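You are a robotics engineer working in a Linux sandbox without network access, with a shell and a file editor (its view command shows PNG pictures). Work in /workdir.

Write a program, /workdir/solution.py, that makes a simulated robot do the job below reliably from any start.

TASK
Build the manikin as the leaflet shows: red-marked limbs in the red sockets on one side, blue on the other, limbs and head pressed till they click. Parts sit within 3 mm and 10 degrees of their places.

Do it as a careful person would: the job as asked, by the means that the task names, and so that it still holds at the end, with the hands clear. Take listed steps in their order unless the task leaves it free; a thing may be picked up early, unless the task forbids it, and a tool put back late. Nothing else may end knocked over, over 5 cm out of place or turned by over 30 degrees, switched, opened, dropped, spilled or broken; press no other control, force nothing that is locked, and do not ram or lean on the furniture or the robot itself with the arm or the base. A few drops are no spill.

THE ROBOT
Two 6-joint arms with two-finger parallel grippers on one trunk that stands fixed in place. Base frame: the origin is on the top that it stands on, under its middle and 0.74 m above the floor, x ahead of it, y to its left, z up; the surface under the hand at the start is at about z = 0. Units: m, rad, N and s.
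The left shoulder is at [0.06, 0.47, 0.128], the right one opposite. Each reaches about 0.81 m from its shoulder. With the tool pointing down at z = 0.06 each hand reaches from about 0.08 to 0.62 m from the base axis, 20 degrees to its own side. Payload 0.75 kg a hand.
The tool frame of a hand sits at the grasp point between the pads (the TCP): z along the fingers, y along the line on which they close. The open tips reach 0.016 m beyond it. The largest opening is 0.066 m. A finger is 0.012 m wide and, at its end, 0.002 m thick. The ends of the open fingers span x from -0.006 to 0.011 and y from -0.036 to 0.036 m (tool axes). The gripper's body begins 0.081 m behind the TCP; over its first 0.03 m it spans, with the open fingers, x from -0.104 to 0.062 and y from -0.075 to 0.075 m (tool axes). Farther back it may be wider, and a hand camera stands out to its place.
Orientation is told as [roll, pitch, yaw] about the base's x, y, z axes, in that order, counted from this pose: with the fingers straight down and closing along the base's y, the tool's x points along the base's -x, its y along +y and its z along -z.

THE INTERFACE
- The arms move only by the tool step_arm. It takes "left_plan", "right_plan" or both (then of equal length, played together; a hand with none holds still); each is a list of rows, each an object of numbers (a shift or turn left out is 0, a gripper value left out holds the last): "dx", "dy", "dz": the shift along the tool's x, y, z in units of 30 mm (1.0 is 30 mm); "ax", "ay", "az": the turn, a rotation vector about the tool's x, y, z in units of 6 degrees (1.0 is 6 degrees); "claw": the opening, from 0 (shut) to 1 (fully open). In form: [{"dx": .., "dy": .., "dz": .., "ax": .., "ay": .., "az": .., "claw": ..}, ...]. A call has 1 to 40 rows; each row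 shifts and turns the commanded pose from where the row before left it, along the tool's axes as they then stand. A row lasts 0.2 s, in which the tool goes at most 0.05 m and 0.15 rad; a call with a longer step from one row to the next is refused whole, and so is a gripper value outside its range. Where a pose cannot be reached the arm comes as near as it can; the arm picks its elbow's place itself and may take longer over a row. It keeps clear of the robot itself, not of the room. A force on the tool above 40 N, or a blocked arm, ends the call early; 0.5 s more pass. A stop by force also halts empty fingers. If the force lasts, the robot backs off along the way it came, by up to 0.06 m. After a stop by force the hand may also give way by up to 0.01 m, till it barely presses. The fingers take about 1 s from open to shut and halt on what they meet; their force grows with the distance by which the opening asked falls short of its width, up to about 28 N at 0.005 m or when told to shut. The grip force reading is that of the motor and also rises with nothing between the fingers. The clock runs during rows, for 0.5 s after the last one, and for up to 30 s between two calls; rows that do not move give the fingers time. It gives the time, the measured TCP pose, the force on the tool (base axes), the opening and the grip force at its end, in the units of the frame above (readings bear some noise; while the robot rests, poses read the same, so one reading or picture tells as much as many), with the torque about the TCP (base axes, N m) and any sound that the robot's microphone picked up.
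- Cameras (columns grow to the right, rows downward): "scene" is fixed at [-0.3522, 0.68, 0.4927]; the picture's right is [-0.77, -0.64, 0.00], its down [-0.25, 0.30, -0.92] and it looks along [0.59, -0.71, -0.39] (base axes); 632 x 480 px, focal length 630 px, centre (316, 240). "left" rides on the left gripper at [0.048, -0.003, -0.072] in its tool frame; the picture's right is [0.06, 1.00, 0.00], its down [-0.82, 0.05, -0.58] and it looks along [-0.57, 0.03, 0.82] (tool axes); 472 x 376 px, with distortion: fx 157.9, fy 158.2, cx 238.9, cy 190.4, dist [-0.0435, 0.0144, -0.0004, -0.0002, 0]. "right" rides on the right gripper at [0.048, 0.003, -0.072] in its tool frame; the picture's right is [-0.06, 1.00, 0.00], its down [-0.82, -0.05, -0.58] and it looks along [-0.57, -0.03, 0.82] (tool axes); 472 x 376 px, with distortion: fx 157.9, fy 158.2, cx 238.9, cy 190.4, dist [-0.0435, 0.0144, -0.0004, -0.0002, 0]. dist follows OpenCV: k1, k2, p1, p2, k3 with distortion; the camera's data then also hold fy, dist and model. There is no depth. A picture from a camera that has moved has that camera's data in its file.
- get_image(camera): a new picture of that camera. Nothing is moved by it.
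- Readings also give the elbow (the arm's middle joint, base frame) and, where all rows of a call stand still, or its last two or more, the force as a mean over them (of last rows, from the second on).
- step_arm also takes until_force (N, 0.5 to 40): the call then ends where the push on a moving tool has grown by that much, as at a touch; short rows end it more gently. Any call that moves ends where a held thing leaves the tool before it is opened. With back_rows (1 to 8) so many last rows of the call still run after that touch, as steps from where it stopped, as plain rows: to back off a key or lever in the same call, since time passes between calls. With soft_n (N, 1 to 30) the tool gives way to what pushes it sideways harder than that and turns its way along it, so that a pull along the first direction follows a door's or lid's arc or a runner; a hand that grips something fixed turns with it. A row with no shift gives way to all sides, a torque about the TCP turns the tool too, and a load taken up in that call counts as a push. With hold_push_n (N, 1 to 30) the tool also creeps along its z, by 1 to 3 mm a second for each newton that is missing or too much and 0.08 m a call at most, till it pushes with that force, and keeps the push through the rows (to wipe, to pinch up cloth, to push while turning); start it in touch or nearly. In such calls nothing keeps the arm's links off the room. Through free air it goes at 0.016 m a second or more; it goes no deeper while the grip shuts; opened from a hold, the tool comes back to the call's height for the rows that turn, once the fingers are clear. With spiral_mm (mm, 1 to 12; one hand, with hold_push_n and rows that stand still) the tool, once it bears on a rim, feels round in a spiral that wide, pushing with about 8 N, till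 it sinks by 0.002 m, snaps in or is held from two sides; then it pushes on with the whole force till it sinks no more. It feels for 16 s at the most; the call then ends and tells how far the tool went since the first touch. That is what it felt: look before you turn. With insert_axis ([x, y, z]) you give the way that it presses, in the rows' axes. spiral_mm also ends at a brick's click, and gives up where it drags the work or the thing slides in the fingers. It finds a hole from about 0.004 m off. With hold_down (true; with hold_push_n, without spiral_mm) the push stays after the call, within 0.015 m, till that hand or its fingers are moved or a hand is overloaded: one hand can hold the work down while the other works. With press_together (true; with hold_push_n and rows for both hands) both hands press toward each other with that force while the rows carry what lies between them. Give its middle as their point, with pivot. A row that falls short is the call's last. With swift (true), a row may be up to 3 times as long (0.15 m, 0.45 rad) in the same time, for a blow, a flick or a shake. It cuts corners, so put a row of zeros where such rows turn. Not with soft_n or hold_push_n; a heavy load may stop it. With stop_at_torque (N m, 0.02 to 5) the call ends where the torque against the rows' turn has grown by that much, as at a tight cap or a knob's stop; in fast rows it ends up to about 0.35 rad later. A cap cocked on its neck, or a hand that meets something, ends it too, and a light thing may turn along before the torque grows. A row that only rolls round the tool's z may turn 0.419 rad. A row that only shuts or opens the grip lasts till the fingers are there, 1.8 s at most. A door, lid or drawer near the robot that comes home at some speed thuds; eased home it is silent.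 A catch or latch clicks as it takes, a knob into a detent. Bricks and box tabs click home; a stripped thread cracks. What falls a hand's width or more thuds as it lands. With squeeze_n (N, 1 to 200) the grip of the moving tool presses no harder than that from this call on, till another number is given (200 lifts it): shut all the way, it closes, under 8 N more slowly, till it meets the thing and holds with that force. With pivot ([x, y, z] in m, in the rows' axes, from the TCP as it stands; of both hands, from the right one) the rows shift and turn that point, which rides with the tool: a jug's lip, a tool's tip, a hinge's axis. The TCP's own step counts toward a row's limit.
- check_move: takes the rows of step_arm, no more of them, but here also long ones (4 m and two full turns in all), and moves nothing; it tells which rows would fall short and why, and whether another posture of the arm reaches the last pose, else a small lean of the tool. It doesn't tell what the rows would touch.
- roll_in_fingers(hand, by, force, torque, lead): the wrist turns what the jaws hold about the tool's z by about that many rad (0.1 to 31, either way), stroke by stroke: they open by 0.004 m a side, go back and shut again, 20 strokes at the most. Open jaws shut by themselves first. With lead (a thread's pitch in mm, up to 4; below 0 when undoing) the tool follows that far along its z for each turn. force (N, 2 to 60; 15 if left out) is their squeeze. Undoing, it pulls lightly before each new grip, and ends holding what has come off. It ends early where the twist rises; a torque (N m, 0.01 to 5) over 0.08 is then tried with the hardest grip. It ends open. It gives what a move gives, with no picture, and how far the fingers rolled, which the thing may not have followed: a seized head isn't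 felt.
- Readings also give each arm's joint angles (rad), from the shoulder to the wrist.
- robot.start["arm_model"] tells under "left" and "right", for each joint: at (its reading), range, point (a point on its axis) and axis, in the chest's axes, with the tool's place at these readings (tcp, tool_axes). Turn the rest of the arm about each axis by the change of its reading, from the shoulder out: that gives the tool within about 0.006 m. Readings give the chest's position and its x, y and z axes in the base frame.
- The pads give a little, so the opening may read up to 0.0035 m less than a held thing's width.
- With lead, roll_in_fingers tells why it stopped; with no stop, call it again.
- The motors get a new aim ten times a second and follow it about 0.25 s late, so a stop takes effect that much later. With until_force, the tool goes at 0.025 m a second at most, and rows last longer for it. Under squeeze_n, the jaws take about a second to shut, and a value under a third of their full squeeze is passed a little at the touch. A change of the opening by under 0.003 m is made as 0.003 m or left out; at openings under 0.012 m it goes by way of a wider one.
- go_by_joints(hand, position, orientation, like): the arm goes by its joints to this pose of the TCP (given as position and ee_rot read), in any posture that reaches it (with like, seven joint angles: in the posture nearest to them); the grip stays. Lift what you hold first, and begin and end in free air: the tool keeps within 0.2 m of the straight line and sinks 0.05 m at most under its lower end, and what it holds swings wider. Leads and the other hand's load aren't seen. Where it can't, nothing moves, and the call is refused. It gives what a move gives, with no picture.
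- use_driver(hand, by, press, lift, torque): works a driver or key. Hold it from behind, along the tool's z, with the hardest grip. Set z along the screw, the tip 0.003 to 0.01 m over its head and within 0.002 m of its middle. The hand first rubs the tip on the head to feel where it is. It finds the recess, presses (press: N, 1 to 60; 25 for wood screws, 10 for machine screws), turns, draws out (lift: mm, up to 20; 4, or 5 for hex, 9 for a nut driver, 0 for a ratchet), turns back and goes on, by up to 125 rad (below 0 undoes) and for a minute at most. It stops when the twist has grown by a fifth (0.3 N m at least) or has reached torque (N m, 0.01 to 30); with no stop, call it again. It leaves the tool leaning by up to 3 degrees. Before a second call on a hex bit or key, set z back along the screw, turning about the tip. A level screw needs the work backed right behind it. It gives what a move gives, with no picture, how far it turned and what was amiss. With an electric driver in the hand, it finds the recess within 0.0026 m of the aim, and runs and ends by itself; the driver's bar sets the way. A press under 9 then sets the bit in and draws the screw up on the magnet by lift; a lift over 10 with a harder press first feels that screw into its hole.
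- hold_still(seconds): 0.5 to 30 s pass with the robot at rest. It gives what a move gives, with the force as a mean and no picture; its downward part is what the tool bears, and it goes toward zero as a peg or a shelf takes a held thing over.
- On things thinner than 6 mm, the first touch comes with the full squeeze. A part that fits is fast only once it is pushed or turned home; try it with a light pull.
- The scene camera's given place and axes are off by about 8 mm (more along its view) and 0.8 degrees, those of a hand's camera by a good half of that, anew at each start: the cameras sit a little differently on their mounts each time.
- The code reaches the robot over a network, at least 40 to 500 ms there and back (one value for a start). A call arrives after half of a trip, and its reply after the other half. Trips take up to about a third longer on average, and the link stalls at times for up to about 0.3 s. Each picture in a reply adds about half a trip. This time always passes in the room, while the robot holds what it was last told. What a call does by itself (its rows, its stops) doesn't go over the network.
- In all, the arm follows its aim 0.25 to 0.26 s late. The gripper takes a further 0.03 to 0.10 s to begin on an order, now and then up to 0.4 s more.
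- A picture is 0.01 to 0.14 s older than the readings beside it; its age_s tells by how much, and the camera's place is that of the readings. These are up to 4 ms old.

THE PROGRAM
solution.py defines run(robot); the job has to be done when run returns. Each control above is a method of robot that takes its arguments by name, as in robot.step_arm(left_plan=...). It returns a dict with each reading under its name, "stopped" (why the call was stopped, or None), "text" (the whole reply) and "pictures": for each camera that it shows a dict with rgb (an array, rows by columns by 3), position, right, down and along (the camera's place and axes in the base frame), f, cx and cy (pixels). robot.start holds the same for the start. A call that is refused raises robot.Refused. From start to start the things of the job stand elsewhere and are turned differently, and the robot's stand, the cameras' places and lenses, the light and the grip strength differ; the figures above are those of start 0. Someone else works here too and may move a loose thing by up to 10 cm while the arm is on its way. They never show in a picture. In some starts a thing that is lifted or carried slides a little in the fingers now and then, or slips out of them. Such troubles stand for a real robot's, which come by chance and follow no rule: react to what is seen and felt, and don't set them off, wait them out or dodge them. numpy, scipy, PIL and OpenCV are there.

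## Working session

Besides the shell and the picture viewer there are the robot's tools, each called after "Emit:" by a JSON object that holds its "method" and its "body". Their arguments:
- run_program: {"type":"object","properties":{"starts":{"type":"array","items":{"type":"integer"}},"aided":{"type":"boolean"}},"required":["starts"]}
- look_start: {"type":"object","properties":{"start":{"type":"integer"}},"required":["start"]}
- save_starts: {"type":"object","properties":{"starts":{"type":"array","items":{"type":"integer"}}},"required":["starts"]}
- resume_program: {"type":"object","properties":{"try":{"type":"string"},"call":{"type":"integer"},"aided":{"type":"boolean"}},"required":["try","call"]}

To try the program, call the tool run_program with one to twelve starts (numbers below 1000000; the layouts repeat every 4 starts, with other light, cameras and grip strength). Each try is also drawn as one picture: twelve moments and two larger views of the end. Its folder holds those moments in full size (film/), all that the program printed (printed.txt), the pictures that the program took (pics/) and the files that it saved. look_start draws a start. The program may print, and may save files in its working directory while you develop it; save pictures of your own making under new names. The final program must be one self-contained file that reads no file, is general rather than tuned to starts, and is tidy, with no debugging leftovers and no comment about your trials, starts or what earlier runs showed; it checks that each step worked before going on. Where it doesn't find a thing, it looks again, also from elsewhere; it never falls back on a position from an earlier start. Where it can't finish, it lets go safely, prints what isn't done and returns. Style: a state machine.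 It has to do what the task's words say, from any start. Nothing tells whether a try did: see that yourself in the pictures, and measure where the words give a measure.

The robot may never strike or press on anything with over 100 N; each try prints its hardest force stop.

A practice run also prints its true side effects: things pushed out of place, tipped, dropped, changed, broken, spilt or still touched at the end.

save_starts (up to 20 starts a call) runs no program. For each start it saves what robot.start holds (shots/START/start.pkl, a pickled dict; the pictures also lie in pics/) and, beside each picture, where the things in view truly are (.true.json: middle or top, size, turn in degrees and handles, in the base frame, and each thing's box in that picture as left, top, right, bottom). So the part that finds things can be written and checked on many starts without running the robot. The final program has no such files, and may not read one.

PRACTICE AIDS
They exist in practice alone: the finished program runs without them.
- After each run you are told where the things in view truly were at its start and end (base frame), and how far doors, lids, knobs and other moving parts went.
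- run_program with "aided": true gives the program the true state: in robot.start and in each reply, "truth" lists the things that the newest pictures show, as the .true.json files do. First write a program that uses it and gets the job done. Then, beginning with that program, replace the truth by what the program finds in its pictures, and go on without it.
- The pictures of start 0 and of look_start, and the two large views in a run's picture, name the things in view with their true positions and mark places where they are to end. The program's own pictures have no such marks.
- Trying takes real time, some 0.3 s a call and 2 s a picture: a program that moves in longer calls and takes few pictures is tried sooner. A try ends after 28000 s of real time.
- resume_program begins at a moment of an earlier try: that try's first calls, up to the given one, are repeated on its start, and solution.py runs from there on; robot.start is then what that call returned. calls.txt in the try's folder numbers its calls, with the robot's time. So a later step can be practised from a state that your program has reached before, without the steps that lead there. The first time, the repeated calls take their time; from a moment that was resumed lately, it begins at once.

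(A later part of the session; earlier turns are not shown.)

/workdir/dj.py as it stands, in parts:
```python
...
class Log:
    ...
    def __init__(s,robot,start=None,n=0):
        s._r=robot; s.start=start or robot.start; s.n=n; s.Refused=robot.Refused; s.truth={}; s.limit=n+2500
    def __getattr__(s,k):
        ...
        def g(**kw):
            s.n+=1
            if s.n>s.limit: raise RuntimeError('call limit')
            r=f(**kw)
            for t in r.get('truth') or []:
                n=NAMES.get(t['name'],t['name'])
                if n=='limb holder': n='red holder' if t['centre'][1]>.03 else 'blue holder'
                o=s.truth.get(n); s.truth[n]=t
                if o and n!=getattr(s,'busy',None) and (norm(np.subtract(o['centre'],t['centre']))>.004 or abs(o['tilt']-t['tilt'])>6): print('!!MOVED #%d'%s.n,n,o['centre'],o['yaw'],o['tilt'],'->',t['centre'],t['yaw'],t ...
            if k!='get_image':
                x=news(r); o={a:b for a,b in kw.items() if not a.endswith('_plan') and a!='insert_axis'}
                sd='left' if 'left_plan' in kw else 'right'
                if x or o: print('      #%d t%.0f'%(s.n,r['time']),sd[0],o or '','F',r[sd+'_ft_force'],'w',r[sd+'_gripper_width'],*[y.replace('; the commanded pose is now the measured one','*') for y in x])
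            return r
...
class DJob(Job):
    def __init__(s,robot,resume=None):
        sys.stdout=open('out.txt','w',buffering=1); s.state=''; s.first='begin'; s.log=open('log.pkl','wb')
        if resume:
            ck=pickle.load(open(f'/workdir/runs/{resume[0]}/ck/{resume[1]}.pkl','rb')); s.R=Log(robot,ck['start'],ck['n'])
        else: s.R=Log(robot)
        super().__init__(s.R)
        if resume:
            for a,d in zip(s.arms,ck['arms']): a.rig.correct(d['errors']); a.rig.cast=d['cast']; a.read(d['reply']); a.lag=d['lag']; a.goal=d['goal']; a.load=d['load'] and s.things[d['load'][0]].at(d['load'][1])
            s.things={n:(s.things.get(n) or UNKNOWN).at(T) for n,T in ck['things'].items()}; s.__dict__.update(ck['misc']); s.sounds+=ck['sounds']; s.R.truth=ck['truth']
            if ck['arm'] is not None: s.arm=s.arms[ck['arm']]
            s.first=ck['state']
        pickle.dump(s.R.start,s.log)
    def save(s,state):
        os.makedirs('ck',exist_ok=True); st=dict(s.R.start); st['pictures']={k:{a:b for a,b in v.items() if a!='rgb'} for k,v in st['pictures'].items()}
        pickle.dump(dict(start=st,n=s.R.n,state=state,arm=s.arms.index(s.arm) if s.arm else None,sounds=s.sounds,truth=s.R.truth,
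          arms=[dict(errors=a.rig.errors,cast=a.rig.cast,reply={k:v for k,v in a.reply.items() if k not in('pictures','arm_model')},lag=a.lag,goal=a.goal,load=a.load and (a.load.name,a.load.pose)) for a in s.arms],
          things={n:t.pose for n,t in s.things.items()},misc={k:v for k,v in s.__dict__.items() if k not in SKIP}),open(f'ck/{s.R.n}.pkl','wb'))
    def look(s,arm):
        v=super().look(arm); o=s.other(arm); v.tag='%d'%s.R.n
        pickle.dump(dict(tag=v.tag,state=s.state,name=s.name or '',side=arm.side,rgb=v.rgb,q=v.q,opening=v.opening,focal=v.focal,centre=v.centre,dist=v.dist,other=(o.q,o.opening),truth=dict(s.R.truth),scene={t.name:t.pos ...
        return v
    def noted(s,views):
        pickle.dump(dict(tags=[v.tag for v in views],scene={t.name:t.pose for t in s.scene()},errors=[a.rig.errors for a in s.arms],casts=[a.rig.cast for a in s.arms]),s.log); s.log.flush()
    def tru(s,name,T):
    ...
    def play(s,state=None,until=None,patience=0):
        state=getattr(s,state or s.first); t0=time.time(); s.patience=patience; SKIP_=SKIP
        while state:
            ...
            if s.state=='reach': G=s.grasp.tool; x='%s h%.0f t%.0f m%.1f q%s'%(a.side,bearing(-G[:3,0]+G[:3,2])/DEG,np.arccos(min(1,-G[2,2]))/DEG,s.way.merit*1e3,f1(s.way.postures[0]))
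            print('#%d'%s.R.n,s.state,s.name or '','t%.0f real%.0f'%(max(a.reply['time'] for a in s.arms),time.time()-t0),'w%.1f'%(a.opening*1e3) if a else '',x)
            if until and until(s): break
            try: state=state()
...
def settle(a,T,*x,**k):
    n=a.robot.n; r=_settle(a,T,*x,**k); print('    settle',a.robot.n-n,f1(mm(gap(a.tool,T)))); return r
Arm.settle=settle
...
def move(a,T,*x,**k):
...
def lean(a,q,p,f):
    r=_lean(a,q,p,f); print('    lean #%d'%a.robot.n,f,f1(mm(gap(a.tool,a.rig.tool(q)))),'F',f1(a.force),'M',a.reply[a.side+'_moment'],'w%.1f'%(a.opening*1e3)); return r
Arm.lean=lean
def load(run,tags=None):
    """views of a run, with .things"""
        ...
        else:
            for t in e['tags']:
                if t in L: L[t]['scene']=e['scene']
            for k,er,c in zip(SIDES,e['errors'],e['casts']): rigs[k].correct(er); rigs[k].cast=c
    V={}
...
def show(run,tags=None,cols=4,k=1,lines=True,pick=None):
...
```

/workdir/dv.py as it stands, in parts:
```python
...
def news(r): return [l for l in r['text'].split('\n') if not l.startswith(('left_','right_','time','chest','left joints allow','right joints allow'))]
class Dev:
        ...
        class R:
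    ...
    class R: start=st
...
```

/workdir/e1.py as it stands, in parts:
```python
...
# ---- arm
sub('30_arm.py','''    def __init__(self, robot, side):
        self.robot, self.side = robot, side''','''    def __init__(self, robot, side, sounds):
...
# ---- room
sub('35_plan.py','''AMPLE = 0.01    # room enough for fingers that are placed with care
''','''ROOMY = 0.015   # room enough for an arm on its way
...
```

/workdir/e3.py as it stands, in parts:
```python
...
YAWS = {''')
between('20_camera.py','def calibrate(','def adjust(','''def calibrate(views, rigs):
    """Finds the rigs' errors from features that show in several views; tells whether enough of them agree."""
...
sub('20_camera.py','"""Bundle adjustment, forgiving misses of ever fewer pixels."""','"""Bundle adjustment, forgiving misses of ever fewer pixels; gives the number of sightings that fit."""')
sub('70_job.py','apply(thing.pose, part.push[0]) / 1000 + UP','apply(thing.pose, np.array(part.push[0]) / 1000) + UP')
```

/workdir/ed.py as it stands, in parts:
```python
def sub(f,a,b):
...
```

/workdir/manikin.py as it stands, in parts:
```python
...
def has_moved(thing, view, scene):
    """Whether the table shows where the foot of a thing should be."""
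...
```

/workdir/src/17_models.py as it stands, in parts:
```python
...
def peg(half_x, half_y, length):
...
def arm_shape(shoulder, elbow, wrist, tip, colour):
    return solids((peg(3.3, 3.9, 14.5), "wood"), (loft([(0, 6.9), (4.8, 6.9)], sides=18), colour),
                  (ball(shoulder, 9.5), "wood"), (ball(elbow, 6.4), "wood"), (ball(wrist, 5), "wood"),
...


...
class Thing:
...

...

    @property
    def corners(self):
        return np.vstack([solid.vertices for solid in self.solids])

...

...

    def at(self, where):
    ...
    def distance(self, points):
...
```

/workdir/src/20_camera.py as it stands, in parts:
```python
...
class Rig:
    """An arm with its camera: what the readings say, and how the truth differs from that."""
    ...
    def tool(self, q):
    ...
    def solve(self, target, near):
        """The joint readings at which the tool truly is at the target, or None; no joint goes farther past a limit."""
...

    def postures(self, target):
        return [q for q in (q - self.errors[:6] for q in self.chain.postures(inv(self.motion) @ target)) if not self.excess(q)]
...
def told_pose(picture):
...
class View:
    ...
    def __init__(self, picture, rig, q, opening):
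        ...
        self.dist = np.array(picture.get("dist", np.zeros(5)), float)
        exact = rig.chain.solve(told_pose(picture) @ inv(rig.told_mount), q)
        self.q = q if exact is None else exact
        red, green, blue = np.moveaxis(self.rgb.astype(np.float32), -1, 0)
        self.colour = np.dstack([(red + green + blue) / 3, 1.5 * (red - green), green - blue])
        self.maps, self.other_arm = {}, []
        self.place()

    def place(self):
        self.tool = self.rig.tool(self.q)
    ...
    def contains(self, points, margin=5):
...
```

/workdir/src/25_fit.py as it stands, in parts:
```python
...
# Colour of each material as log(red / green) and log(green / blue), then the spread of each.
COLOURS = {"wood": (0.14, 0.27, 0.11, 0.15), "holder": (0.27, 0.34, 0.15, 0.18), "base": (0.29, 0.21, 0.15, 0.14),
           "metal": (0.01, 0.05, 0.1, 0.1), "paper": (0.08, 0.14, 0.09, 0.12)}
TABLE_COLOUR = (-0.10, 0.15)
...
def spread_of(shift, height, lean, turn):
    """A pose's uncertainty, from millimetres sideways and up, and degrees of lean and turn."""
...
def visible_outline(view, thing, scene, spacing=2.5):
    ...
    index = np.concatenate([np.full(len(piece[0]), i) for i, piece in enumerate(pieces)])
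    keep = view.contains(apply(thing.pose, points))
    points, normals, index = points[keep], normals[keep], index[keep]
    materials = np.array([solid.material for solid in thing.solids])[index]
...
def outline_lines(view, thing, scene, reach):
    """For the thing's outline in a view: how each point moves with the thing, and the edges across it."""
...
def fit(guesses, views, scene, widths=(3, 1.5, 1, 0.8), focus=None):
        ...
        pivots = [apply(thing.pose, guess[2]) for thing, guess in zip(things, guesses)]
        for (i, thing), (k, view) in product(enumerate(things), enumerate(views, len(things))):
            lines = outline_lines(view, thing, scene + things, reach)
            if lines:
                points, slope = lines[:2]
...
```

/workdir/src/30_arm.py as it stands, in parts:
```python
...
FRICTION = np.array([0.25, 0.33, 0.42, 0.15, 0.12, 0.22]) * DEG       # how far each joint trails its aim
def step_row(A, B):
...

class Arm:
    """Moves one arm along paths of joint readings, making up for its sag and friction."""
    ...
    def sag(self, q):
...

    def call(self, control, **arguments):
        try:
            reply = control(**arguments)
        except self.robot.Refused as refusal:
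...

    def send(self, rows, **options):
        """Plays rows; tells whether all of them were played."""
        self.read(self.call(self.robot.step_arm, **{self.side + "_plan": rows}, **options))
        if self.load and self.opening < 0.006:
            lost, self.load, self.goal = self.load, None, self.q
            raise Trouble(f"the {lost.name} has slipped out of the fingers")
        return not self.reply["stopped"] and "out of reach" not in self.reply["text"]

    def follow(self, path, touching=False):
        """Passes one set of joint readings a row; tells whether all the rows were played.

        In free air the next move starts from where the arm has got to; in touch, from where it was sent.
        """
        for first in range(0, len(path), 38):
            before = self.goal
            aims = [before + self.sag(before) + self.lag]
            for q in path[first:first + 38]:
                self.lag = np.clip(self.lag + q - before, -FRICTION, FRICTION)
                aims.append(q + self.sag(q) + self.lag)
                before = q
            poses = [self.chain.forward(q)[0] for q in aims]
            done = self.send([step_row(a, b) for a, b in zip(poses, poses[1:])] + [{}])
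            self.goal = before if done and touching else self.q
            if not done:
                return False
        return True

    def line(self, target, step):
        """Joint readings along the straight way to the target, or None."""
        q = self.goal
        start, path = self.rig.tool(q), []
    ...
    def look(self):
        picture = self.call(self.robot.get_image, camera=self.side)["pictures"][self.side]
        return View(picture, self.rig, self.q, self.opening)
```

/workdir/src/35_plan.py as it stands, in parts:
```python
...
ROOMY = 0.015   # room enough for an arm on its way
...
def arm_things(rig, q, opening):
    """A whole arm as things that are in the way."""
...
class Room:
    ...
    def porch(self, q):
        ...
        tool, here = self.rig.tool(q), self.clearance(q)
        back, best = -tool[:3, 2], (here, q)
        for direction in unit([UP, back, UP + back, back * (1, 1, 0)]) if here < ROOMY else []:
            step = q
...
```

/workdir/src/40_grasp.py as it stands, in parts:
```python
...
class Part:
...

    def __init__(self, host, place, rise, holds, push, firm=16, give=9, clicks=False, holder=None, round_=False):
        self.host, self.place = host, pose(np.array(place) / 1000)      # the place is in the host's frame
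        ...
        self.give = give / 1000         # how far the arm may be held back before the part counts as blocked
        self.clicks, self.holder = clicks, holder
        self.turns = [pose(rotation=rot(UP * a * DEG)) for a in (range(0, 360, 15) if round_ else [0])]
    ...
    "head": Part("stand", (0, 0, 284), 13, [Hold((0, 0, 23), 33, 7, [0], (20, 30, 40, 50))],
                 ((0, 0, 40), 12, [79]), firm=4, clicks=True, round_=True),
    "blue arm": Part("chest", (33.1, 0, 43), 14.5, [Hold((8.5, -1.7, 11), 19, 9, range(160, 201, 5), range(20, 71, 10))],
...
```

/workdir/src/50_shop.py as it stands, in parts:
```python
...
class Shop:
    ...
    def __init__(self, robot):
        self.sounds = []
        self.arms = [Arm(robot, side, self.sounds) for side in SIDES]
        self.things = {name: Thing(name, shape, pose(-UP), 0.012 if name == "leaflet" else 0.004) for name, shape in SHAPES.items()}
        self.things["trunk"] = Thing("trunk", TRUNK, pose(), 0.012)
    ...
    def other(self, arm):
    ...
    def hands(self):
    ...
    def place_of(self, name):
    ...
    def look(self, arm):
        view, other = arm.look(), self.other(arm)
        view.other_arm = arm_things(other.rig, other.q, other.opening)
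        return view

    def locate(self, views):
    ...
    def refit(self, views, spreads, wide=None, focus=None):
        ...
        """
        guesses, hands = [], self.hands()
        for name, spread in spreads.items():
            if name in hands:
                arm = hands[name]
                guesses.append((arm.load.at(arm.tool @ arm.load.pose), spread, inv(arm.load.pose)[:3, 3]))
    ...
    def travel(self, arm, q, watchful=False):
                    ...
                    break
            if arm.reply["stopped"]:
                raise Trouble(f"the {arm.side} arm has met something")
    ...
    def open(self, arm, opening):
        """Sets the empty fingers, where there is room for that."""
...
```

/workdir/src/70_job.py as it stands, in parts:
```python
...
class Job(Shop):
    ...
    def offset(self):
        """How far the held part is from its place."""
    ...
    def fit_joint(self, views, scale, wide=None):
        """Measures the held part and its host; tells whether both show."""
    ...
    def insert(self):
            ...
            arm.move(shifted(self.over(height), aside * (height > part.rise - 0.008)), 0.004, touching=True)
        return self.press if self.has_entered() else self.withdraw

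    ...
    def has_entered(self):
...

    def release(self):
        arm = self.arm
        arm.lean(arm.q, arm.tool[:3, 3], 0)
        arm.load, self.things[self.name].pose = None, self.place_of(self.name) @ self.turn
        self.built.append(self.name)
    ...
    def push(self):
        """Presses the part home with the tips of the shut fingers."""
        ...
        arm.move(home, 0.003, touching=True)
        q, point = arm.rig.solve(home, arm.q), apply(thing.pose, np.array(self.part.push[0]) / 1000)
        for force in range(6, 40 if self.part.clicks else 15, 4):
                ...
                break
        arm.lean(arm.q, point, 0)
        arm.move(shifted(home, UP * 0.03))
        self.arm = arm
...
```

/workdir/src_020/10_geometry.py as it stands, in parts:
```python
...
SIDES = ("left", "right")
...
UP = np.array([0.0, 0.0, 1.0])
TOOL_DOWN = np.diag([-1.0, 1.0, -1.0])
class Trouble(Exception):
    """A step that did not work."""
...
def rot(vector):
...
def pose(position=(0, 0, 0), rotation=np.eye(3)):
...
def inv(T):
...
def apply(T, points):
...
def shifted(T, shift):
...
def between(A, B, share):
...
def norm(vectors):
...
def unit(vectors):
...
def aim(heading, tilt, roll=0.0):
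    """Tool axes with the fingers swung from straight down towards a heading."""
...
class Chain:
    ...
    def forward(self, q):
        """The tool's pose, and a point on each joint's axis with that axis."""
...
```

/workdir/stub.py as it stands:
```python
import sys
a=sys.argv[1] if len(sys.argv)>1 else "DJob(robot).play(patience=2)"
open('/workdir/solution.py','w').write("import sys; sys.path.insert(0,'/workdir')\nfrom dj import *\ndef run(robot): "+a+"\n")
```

```bash
cd /workdir && export OMP_NUM_THREADS=1 && cp -r src src_022 && cat > /tmp/e.py <<'EOF'
from ed import *
between('30_arm.py','class Arm:','    @property\n    def tool','''class Link:
    """The robot, and all that it has heard."""

    def __init__(self, robot):
        self.robot, self.sounds = robot, []
        self.arms = [Arm(self, side) for side in SIDES]

    def call(self, control, **arguments):
        try:
            return getattr(self.robot, control)(**arguments)
        except self.robot.Refused as refusal:
            raise Trouble(f"the robot refuses: {refusal}")

    def step(self, **arguments):
        reply = self.call("step_arm", **arguments)
        self.sounds += [line for line in reply["text"].splitlines() if line.startswith("heard")]
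        for arm in self.arms:       # a resting arm creeps, too
            arm.read(reply)
        return reply


class Arm:
    """Moves one arm along paths of joint readings, making up for its sag and friction."""

    def __init__(self, link, side):
        self.link, self.side = link, side
        self.rig = Rig(link.robot.start, side)
        self.chain = self.rig.chain
        self.read(link.robot.start)
        self.rest = self.q          # where it would come to rest without friction
        self.sent = None            # where it was sent, while something may hold it back
        self.load = None            # the thing in the fingers, posed in the tool's frame

    def read(self, reply):
        position, angles, joints, self.opening, self.force = (
            reply[f"{self.side}_{key}"] for key in ("position", "ee_rot", "joint angles", "gripper_width", "ft_force"))
        self.q = self.chain.refined(np.array(joints)[self.chain.used], pose(position, aim(angles[2], -angles[1], angles[0])))
        self.stopped = reply.get("stopped")

    @property
    def goal(self):
        return self.q if self.sent is None else self.sent

''')
between('30_arm.py','    def call(self, control, **arguments):\n        try:\n            reply','    def line(','''    def send(self, rows, **options):
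        """Plays rows; tells whether all of them were played."""
        reply = self.link.step(**{self.side + "_plan": rows}, **options)
        if self.load and (self.opening < 0.006 or "left the tool" in reply["text"]):
            lost, self.load, self.sent, self.rest = self.load, None, None, self.q
            raise Trouble(f"the {lost.name} has slipped out of the fingers")
        return not self.stopped and "out of reach" not in reply["text"]

    def follow(self, path, touching=False):
        """Passes one set of joint readings a row; tells whether all the rows were played.

        In free air the next move starts from where the arm has got to; in touch, from where it was sent.
        """
        for first in range(0, len(path), 38):
            before = self.goal
            lag = self.rest - before
            aims = [before + self.sag(before) + lag]
            for q in path[first:first + 38]:
                lag = np.clip(lag + q - before, -FRICTION, FRICTION)
                aims.append(q + self.sag(q) + lag)
                before = q
            poses = [self.chain.forward(q)[0] for q in aims]
            done = self.send([step_row(a, b) for a, b in zip(poses, poses[1:])] + [{}])
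            self.sent = before if done and touching else None
            self.rest = self.goal + lag * done
            if not done:
                return False
        return True

''')
sub('30_arm.py','self.call(self.robot.get_image, camera=self.side)','self.link.call("get_image", camera=self.side)')
sub('10_geometry.py','''    def postures(self, target):''','''    def refined(self, q, tool):
        """The joint readings, made to agree with the finer reading of the tool's pose."""
        exact = self.solve(tool, q)
        return q if exact is None else exact

    def postures(self, target):''')
sub('20_camera.py','''        exact = rig.chain.solve(told_pose(picture) @ inv(rig.told_mount), q)
        self.q = q if exact is None else exact
''','''        self.q = rig.chain.refined(q, told_pose(picture) @ inv(rig.told_mount))
''')
sub('20_camera.py','''        self.maps, self.other_arm = {}, []
''','''        self.maps, self.other_arm = {}, []
        self.tools = {}     # where each hand was
        self.then = {}      # for things in a hand, what takes them back to where they were
''')
sub('25_fit.py','''        for (i, thing), (k, view) in product(enumerate(things), enumerate(views, len(things))):
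            lines = outline_lines(view, thing, scene + things, reach)
''','''        for i, (k, view) in product(range(len(things)), enumerate(views, len(things))):
            shown = [thing.at(view.then.get(thing.name, pose()) @ thing.pose) for thing in things]
            lines = outline_lines(view, shown[i], scene + shown, reach)
''')
sub('25_fit.py','''    keep = view.contains(apply(thing.pose, points))
''','''    keep = view.contains(apply(thing.pose, points)) & (thing.distance(apply(thing.pose, points)) > -0.0004)
''')
sub('25_fit.py','''COLOURS = {"wood": (0.14, 0.27, 0.11, 0.15), "holder": (0.27, 0.34, 0.15, 0.18), "base": (0.29, 0.21, 0.15, 0.14),
           "metal"''','''COLOURS = {"wood": (0.14, 0.27, 0.11, 0.15), "peg": (0.14, 0.27, 0.11, 0.15), "holder": (0.27, 0.34, 0.15, 0.18),
           "base": (0.29, 0.21, 0.15, 0.14), "metal"''')
sub('17_models.py','(peg(3.3, 3.9, 14.5), "wood")','(peg(3.3, 3.9, 14.5), "peg")')
sub('35_plan.py','''        back, best = -tool[:3, 2], (here, q)
        for direction in unit([UP, back, UP + back, back * (1, 1, 0)]) if here < ROOMY else []:''','''        side, back, best = tool[:3, 1], -tool[:3, 2], (here, q)
        for direction in unit([UP, back, UP + back, back * (1, 1, 0), UP + side, UP - side]) if here < ROOMY else []:''')
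sub('50_shop.py','''        self.sounds = []
        self.arms = [Arm(robot, side, self.sounds) for side in SIDES]
''','''        link = Link(robot)
        self.arms, self.sounds = link.arms, link.sounds
''')
sub('50_shop.py','''        view.other_arm = arm_things(other.rig, other.q, other.opening)
''','''        view.other_arm = arm_things(other.rig, other.q, other.opening)
        view.tools = {arm: view.tool, other: other.tool}
''')
sub('50_shop.py','''        guesses, hands = [], self.hands()
''','''        guesses, hands = [], self.hands()
        for view in views:
            view.then = {name: view.tools[arm] @ inv(arm.tool) for name, arm in hands.items()}
''')
sub('50_shop.py','if arm.reply["stopped"]:','if arm.stopped:')
sub('40_grasp.py','''firm=16, give=9, clicks=False''','''firm=16, give=9, entry=8, clicks=False''')
sub('40_grasp.py','''        self.clicks, self.holder''','''        self.entry = entry / 1000       # how deep it has to go to be surely in
        self.clicks, self.holder''')
sub('40_grasp.py','firm=4, clicks=True','firm=4, entry=3.5, clicks=True')
between('70_job.py','        return self.press if self.has_entered() else self.withdraw','    def release(self)','''        return self.press if self.depth() > 0.002 else self.withdraw

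    def depth(self):
        return self.part.rise - self.offset()[2]

    def has_clicked(self):
        return any("snap" in sound or "click" in sound for sound in self.sounds[self.heard:])

    def withdraw(self):
        arm = self.arm
        arm.move(shifted(arm.tool, UP * (self.depth() + 0.007)), 0.005, touching=True)
        return self.insert if self.pecks % 3 else self.align

    def press(self):
        """Presses the held part down, the harder the less it gives, but gently till it is surely in."""
        arm, part, force, width = self.arm, self.part, 4, self.arm.opening
        seated, point = shifted(arm.tool, -UP * self.offset()[2]), self.place_of(self.name)[:3, 3]
        while not self.has_clicked() and self.offset()[2] > (-0.003 if part.clicks else 0.001) and arm.opening > width - 0.001:
            height = self.offset()[2]
            q = arm.rig.solve(shifted(seated, UP * max(0.0, height - 0.008)), arm.q)
            if force > (part.firm if self.depth() > part.entry else 4) or q is None or not arm.lean(q, point, force):
                break
            force += 3 * (self.offset()[2] > height - 0.002)
        arm.lean(arm.q, point, 0)
        if part.clicks and not self.has_clicked():       # it may have slid or swung in the fingers instead
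            if not self.fit_joint([self.look(each) for each in self.arms], 0.7, spread_of(1, 4, 6, 1)):
                return self.withdraw
        is_in = self.depth() > part.entry and norm(self.offset()[:2]) < 0.003 + 0.1 * self.depth()
        return self.release if is_in or self.has_clicked() else self.withdraw

''')
sub('70_job.py','''        arm.lean(arm.q, arm.tool[:3, 3], 0)
        arm.load, self.things''','''        arm.load, self.things''')
between('70_job.py','        q, point = arm.rig.solve(home, arm.q), apply','        arm.lean(arm.q, point, 0)\n        arm.move(shifted(home','''        point, aside = apply(thing.pose, np.array(self.part.push[0]) / 1000), np.zeros(3)
        for force in range(6, 40 if self.part.clicks else 15, 4):
            rocking = rot(UP * 0.6 * force) @ (0.0015 * (self.pushes - 1), 0, 0)
            q = arm.rig.solve(shifted(home, aside + rocking), arm.q)
            if q is None or self.has_clicked() or (arm.tool - home)[2, 3] < -0.008 or arm.force[2] > 31 or not arm.lean(q, point, force):
                break
            aside += 0.6 * (home - arm.tool)[:3, 3] * (1, 1, 0)
''')
sub('/workdir/dj.py',"a.read(d['reply']); a.lag=d['lag']; a.goal=d['goal']; a.load","a.read(ck['reply']); a.rest=d['rest']; a.sent=d['sent']; a.load")
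sub('/workdir/dj.py',"reply={k:v for k,v in a.reply.items() if k not in('pictures','arm_model')},lag=a.lag,goal=a.goal,","rest=a.rest,sent=a.sent,")
sub('/workdir/dj.py',"sounds=s.sounds,","sounds=s.sounds,reply={k:v for k,v in s.R.last.items() if k not in('pictures','arm_model')},")
sub('/workdir/dj.py',"s.limit=n+2500","s.limit=n+2500; s.last=s.start")
sub('/workdir/dj.py',"                x=news(r);","                s.last=r; x=[y for y in news(r) if not y.startswith('stops so far')];")
sub('/workdir/dj.py',"s.R.truth=ck['truth']","s.R.truth=ck['truth']; s.R.last=ck['reply']")
sub('/workdir/dj.py',"max(a.reply['time'] for a in s.arms)","s.R.last['time']")
sub('/workdir/dj.py',"'M',a.reply[a.side+'_moment'],","")
sub('/workdir/dj.py',"other=(o.q,o.opening),","other=(o.q,o.opening),tools={a.side:T for a,T in v.tools.items()},")
sub('/workdir/dj.py',"pickle.dump(dict(tags=[v.tag for v in views],","pickle.dump(dict(tags=[v.tag for v in views],then=[v.then for v in views],")
sub('/workdir/dj.py',"""            for t in e['tags']:
                if t in L: L[t]['scene']=e['scene']""","""            for t,th in zip(e['tags'],e.get('then') or [{}]*99):
                if t in L: L[t]['scene']={n:th.get(n,pose())@T for n,T in e['scene'].items()}""")
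t=open('/workdir/dj.py').read().replace('a.robot.n','a.link.robot.n'); open('/workdir/dj.py','w').write(t)
EOF
python /tmp/e.py && python build.py && python stub.py "DJob(robot).play(patience=3)" && python - <<'EOF'
from dj import *
a=[.3,-.7,1.1]; print(np.abs(aim(a[2],-a[1],a[0])-Rotation.from_euler('xyz',a).as_matrix()@TOOL_DOWN).max())
show('022_start1',(762,763),2,2)
V=load('022_start1',(762,763))
for t,v in V.items():
    print(t,has_moved(v.things['red holder'],v,[x for n,x in v.things.items() if n!='red holder']))
EOF
```

```text
0.0
762 False
763 True
```

View /workdir/v/m.png

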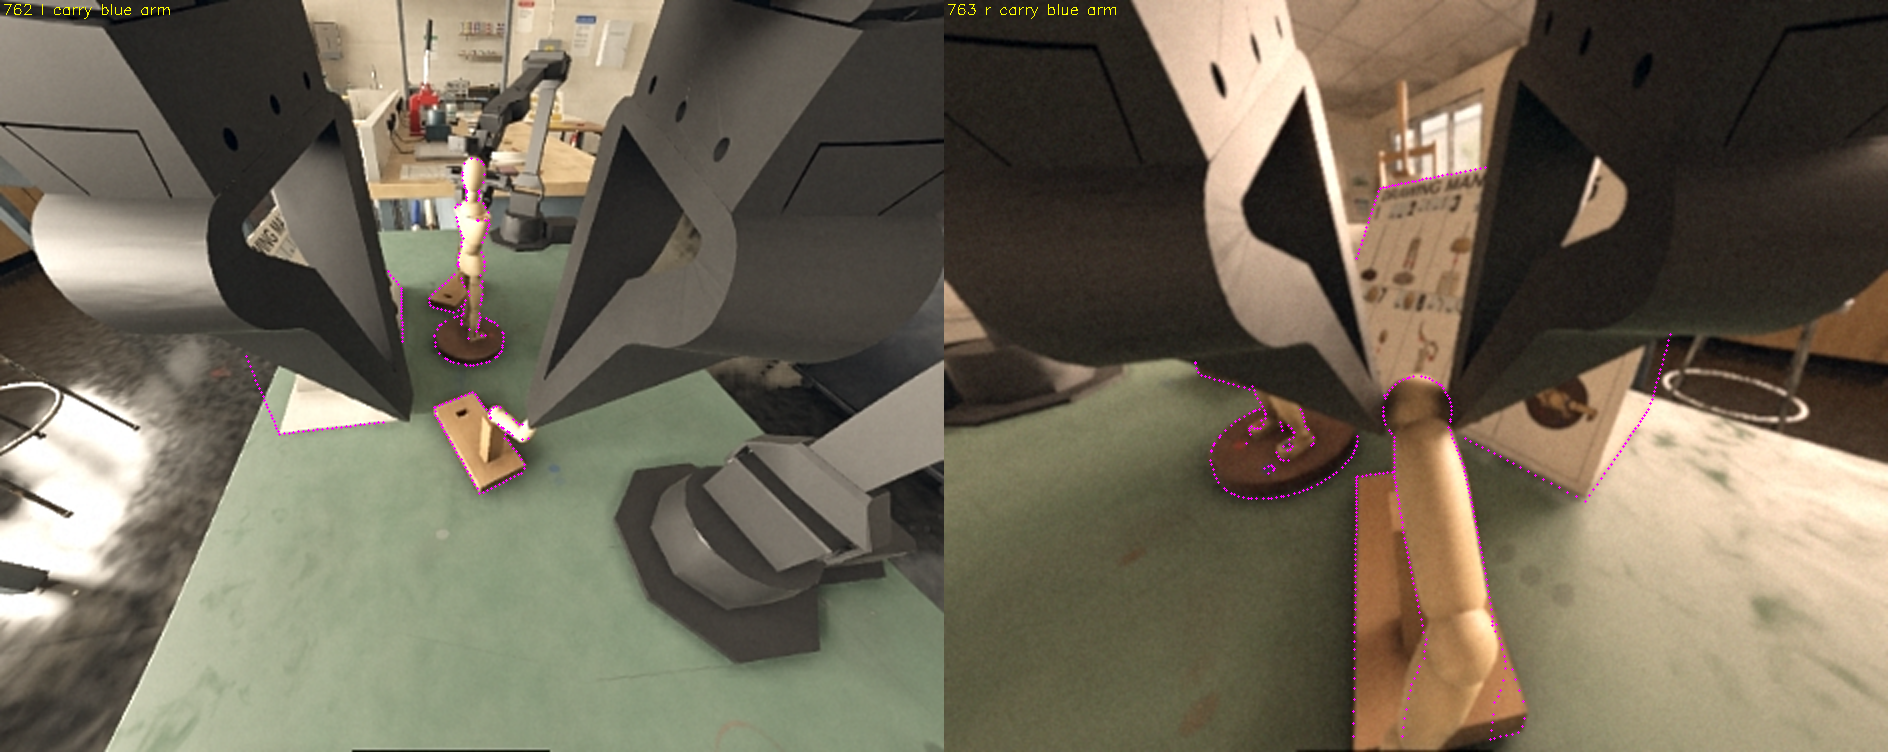

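```bash
cd /workdir && wc -l src/*.py
```

```text
  165 src/10_geometry.py
   84 src/15_shapes.py
  134 src/17_models.py
  247 src/20_camera.py
  176 src/25_fit.py
  128 src/27_find.py
  149 src/30_arm.py
  121 src/35_plan.py
  115 src/40_grasp.py
   47 src/45_look.py
  185 src/50_shop.py
  304 src/70_job.py
 1855 total
```

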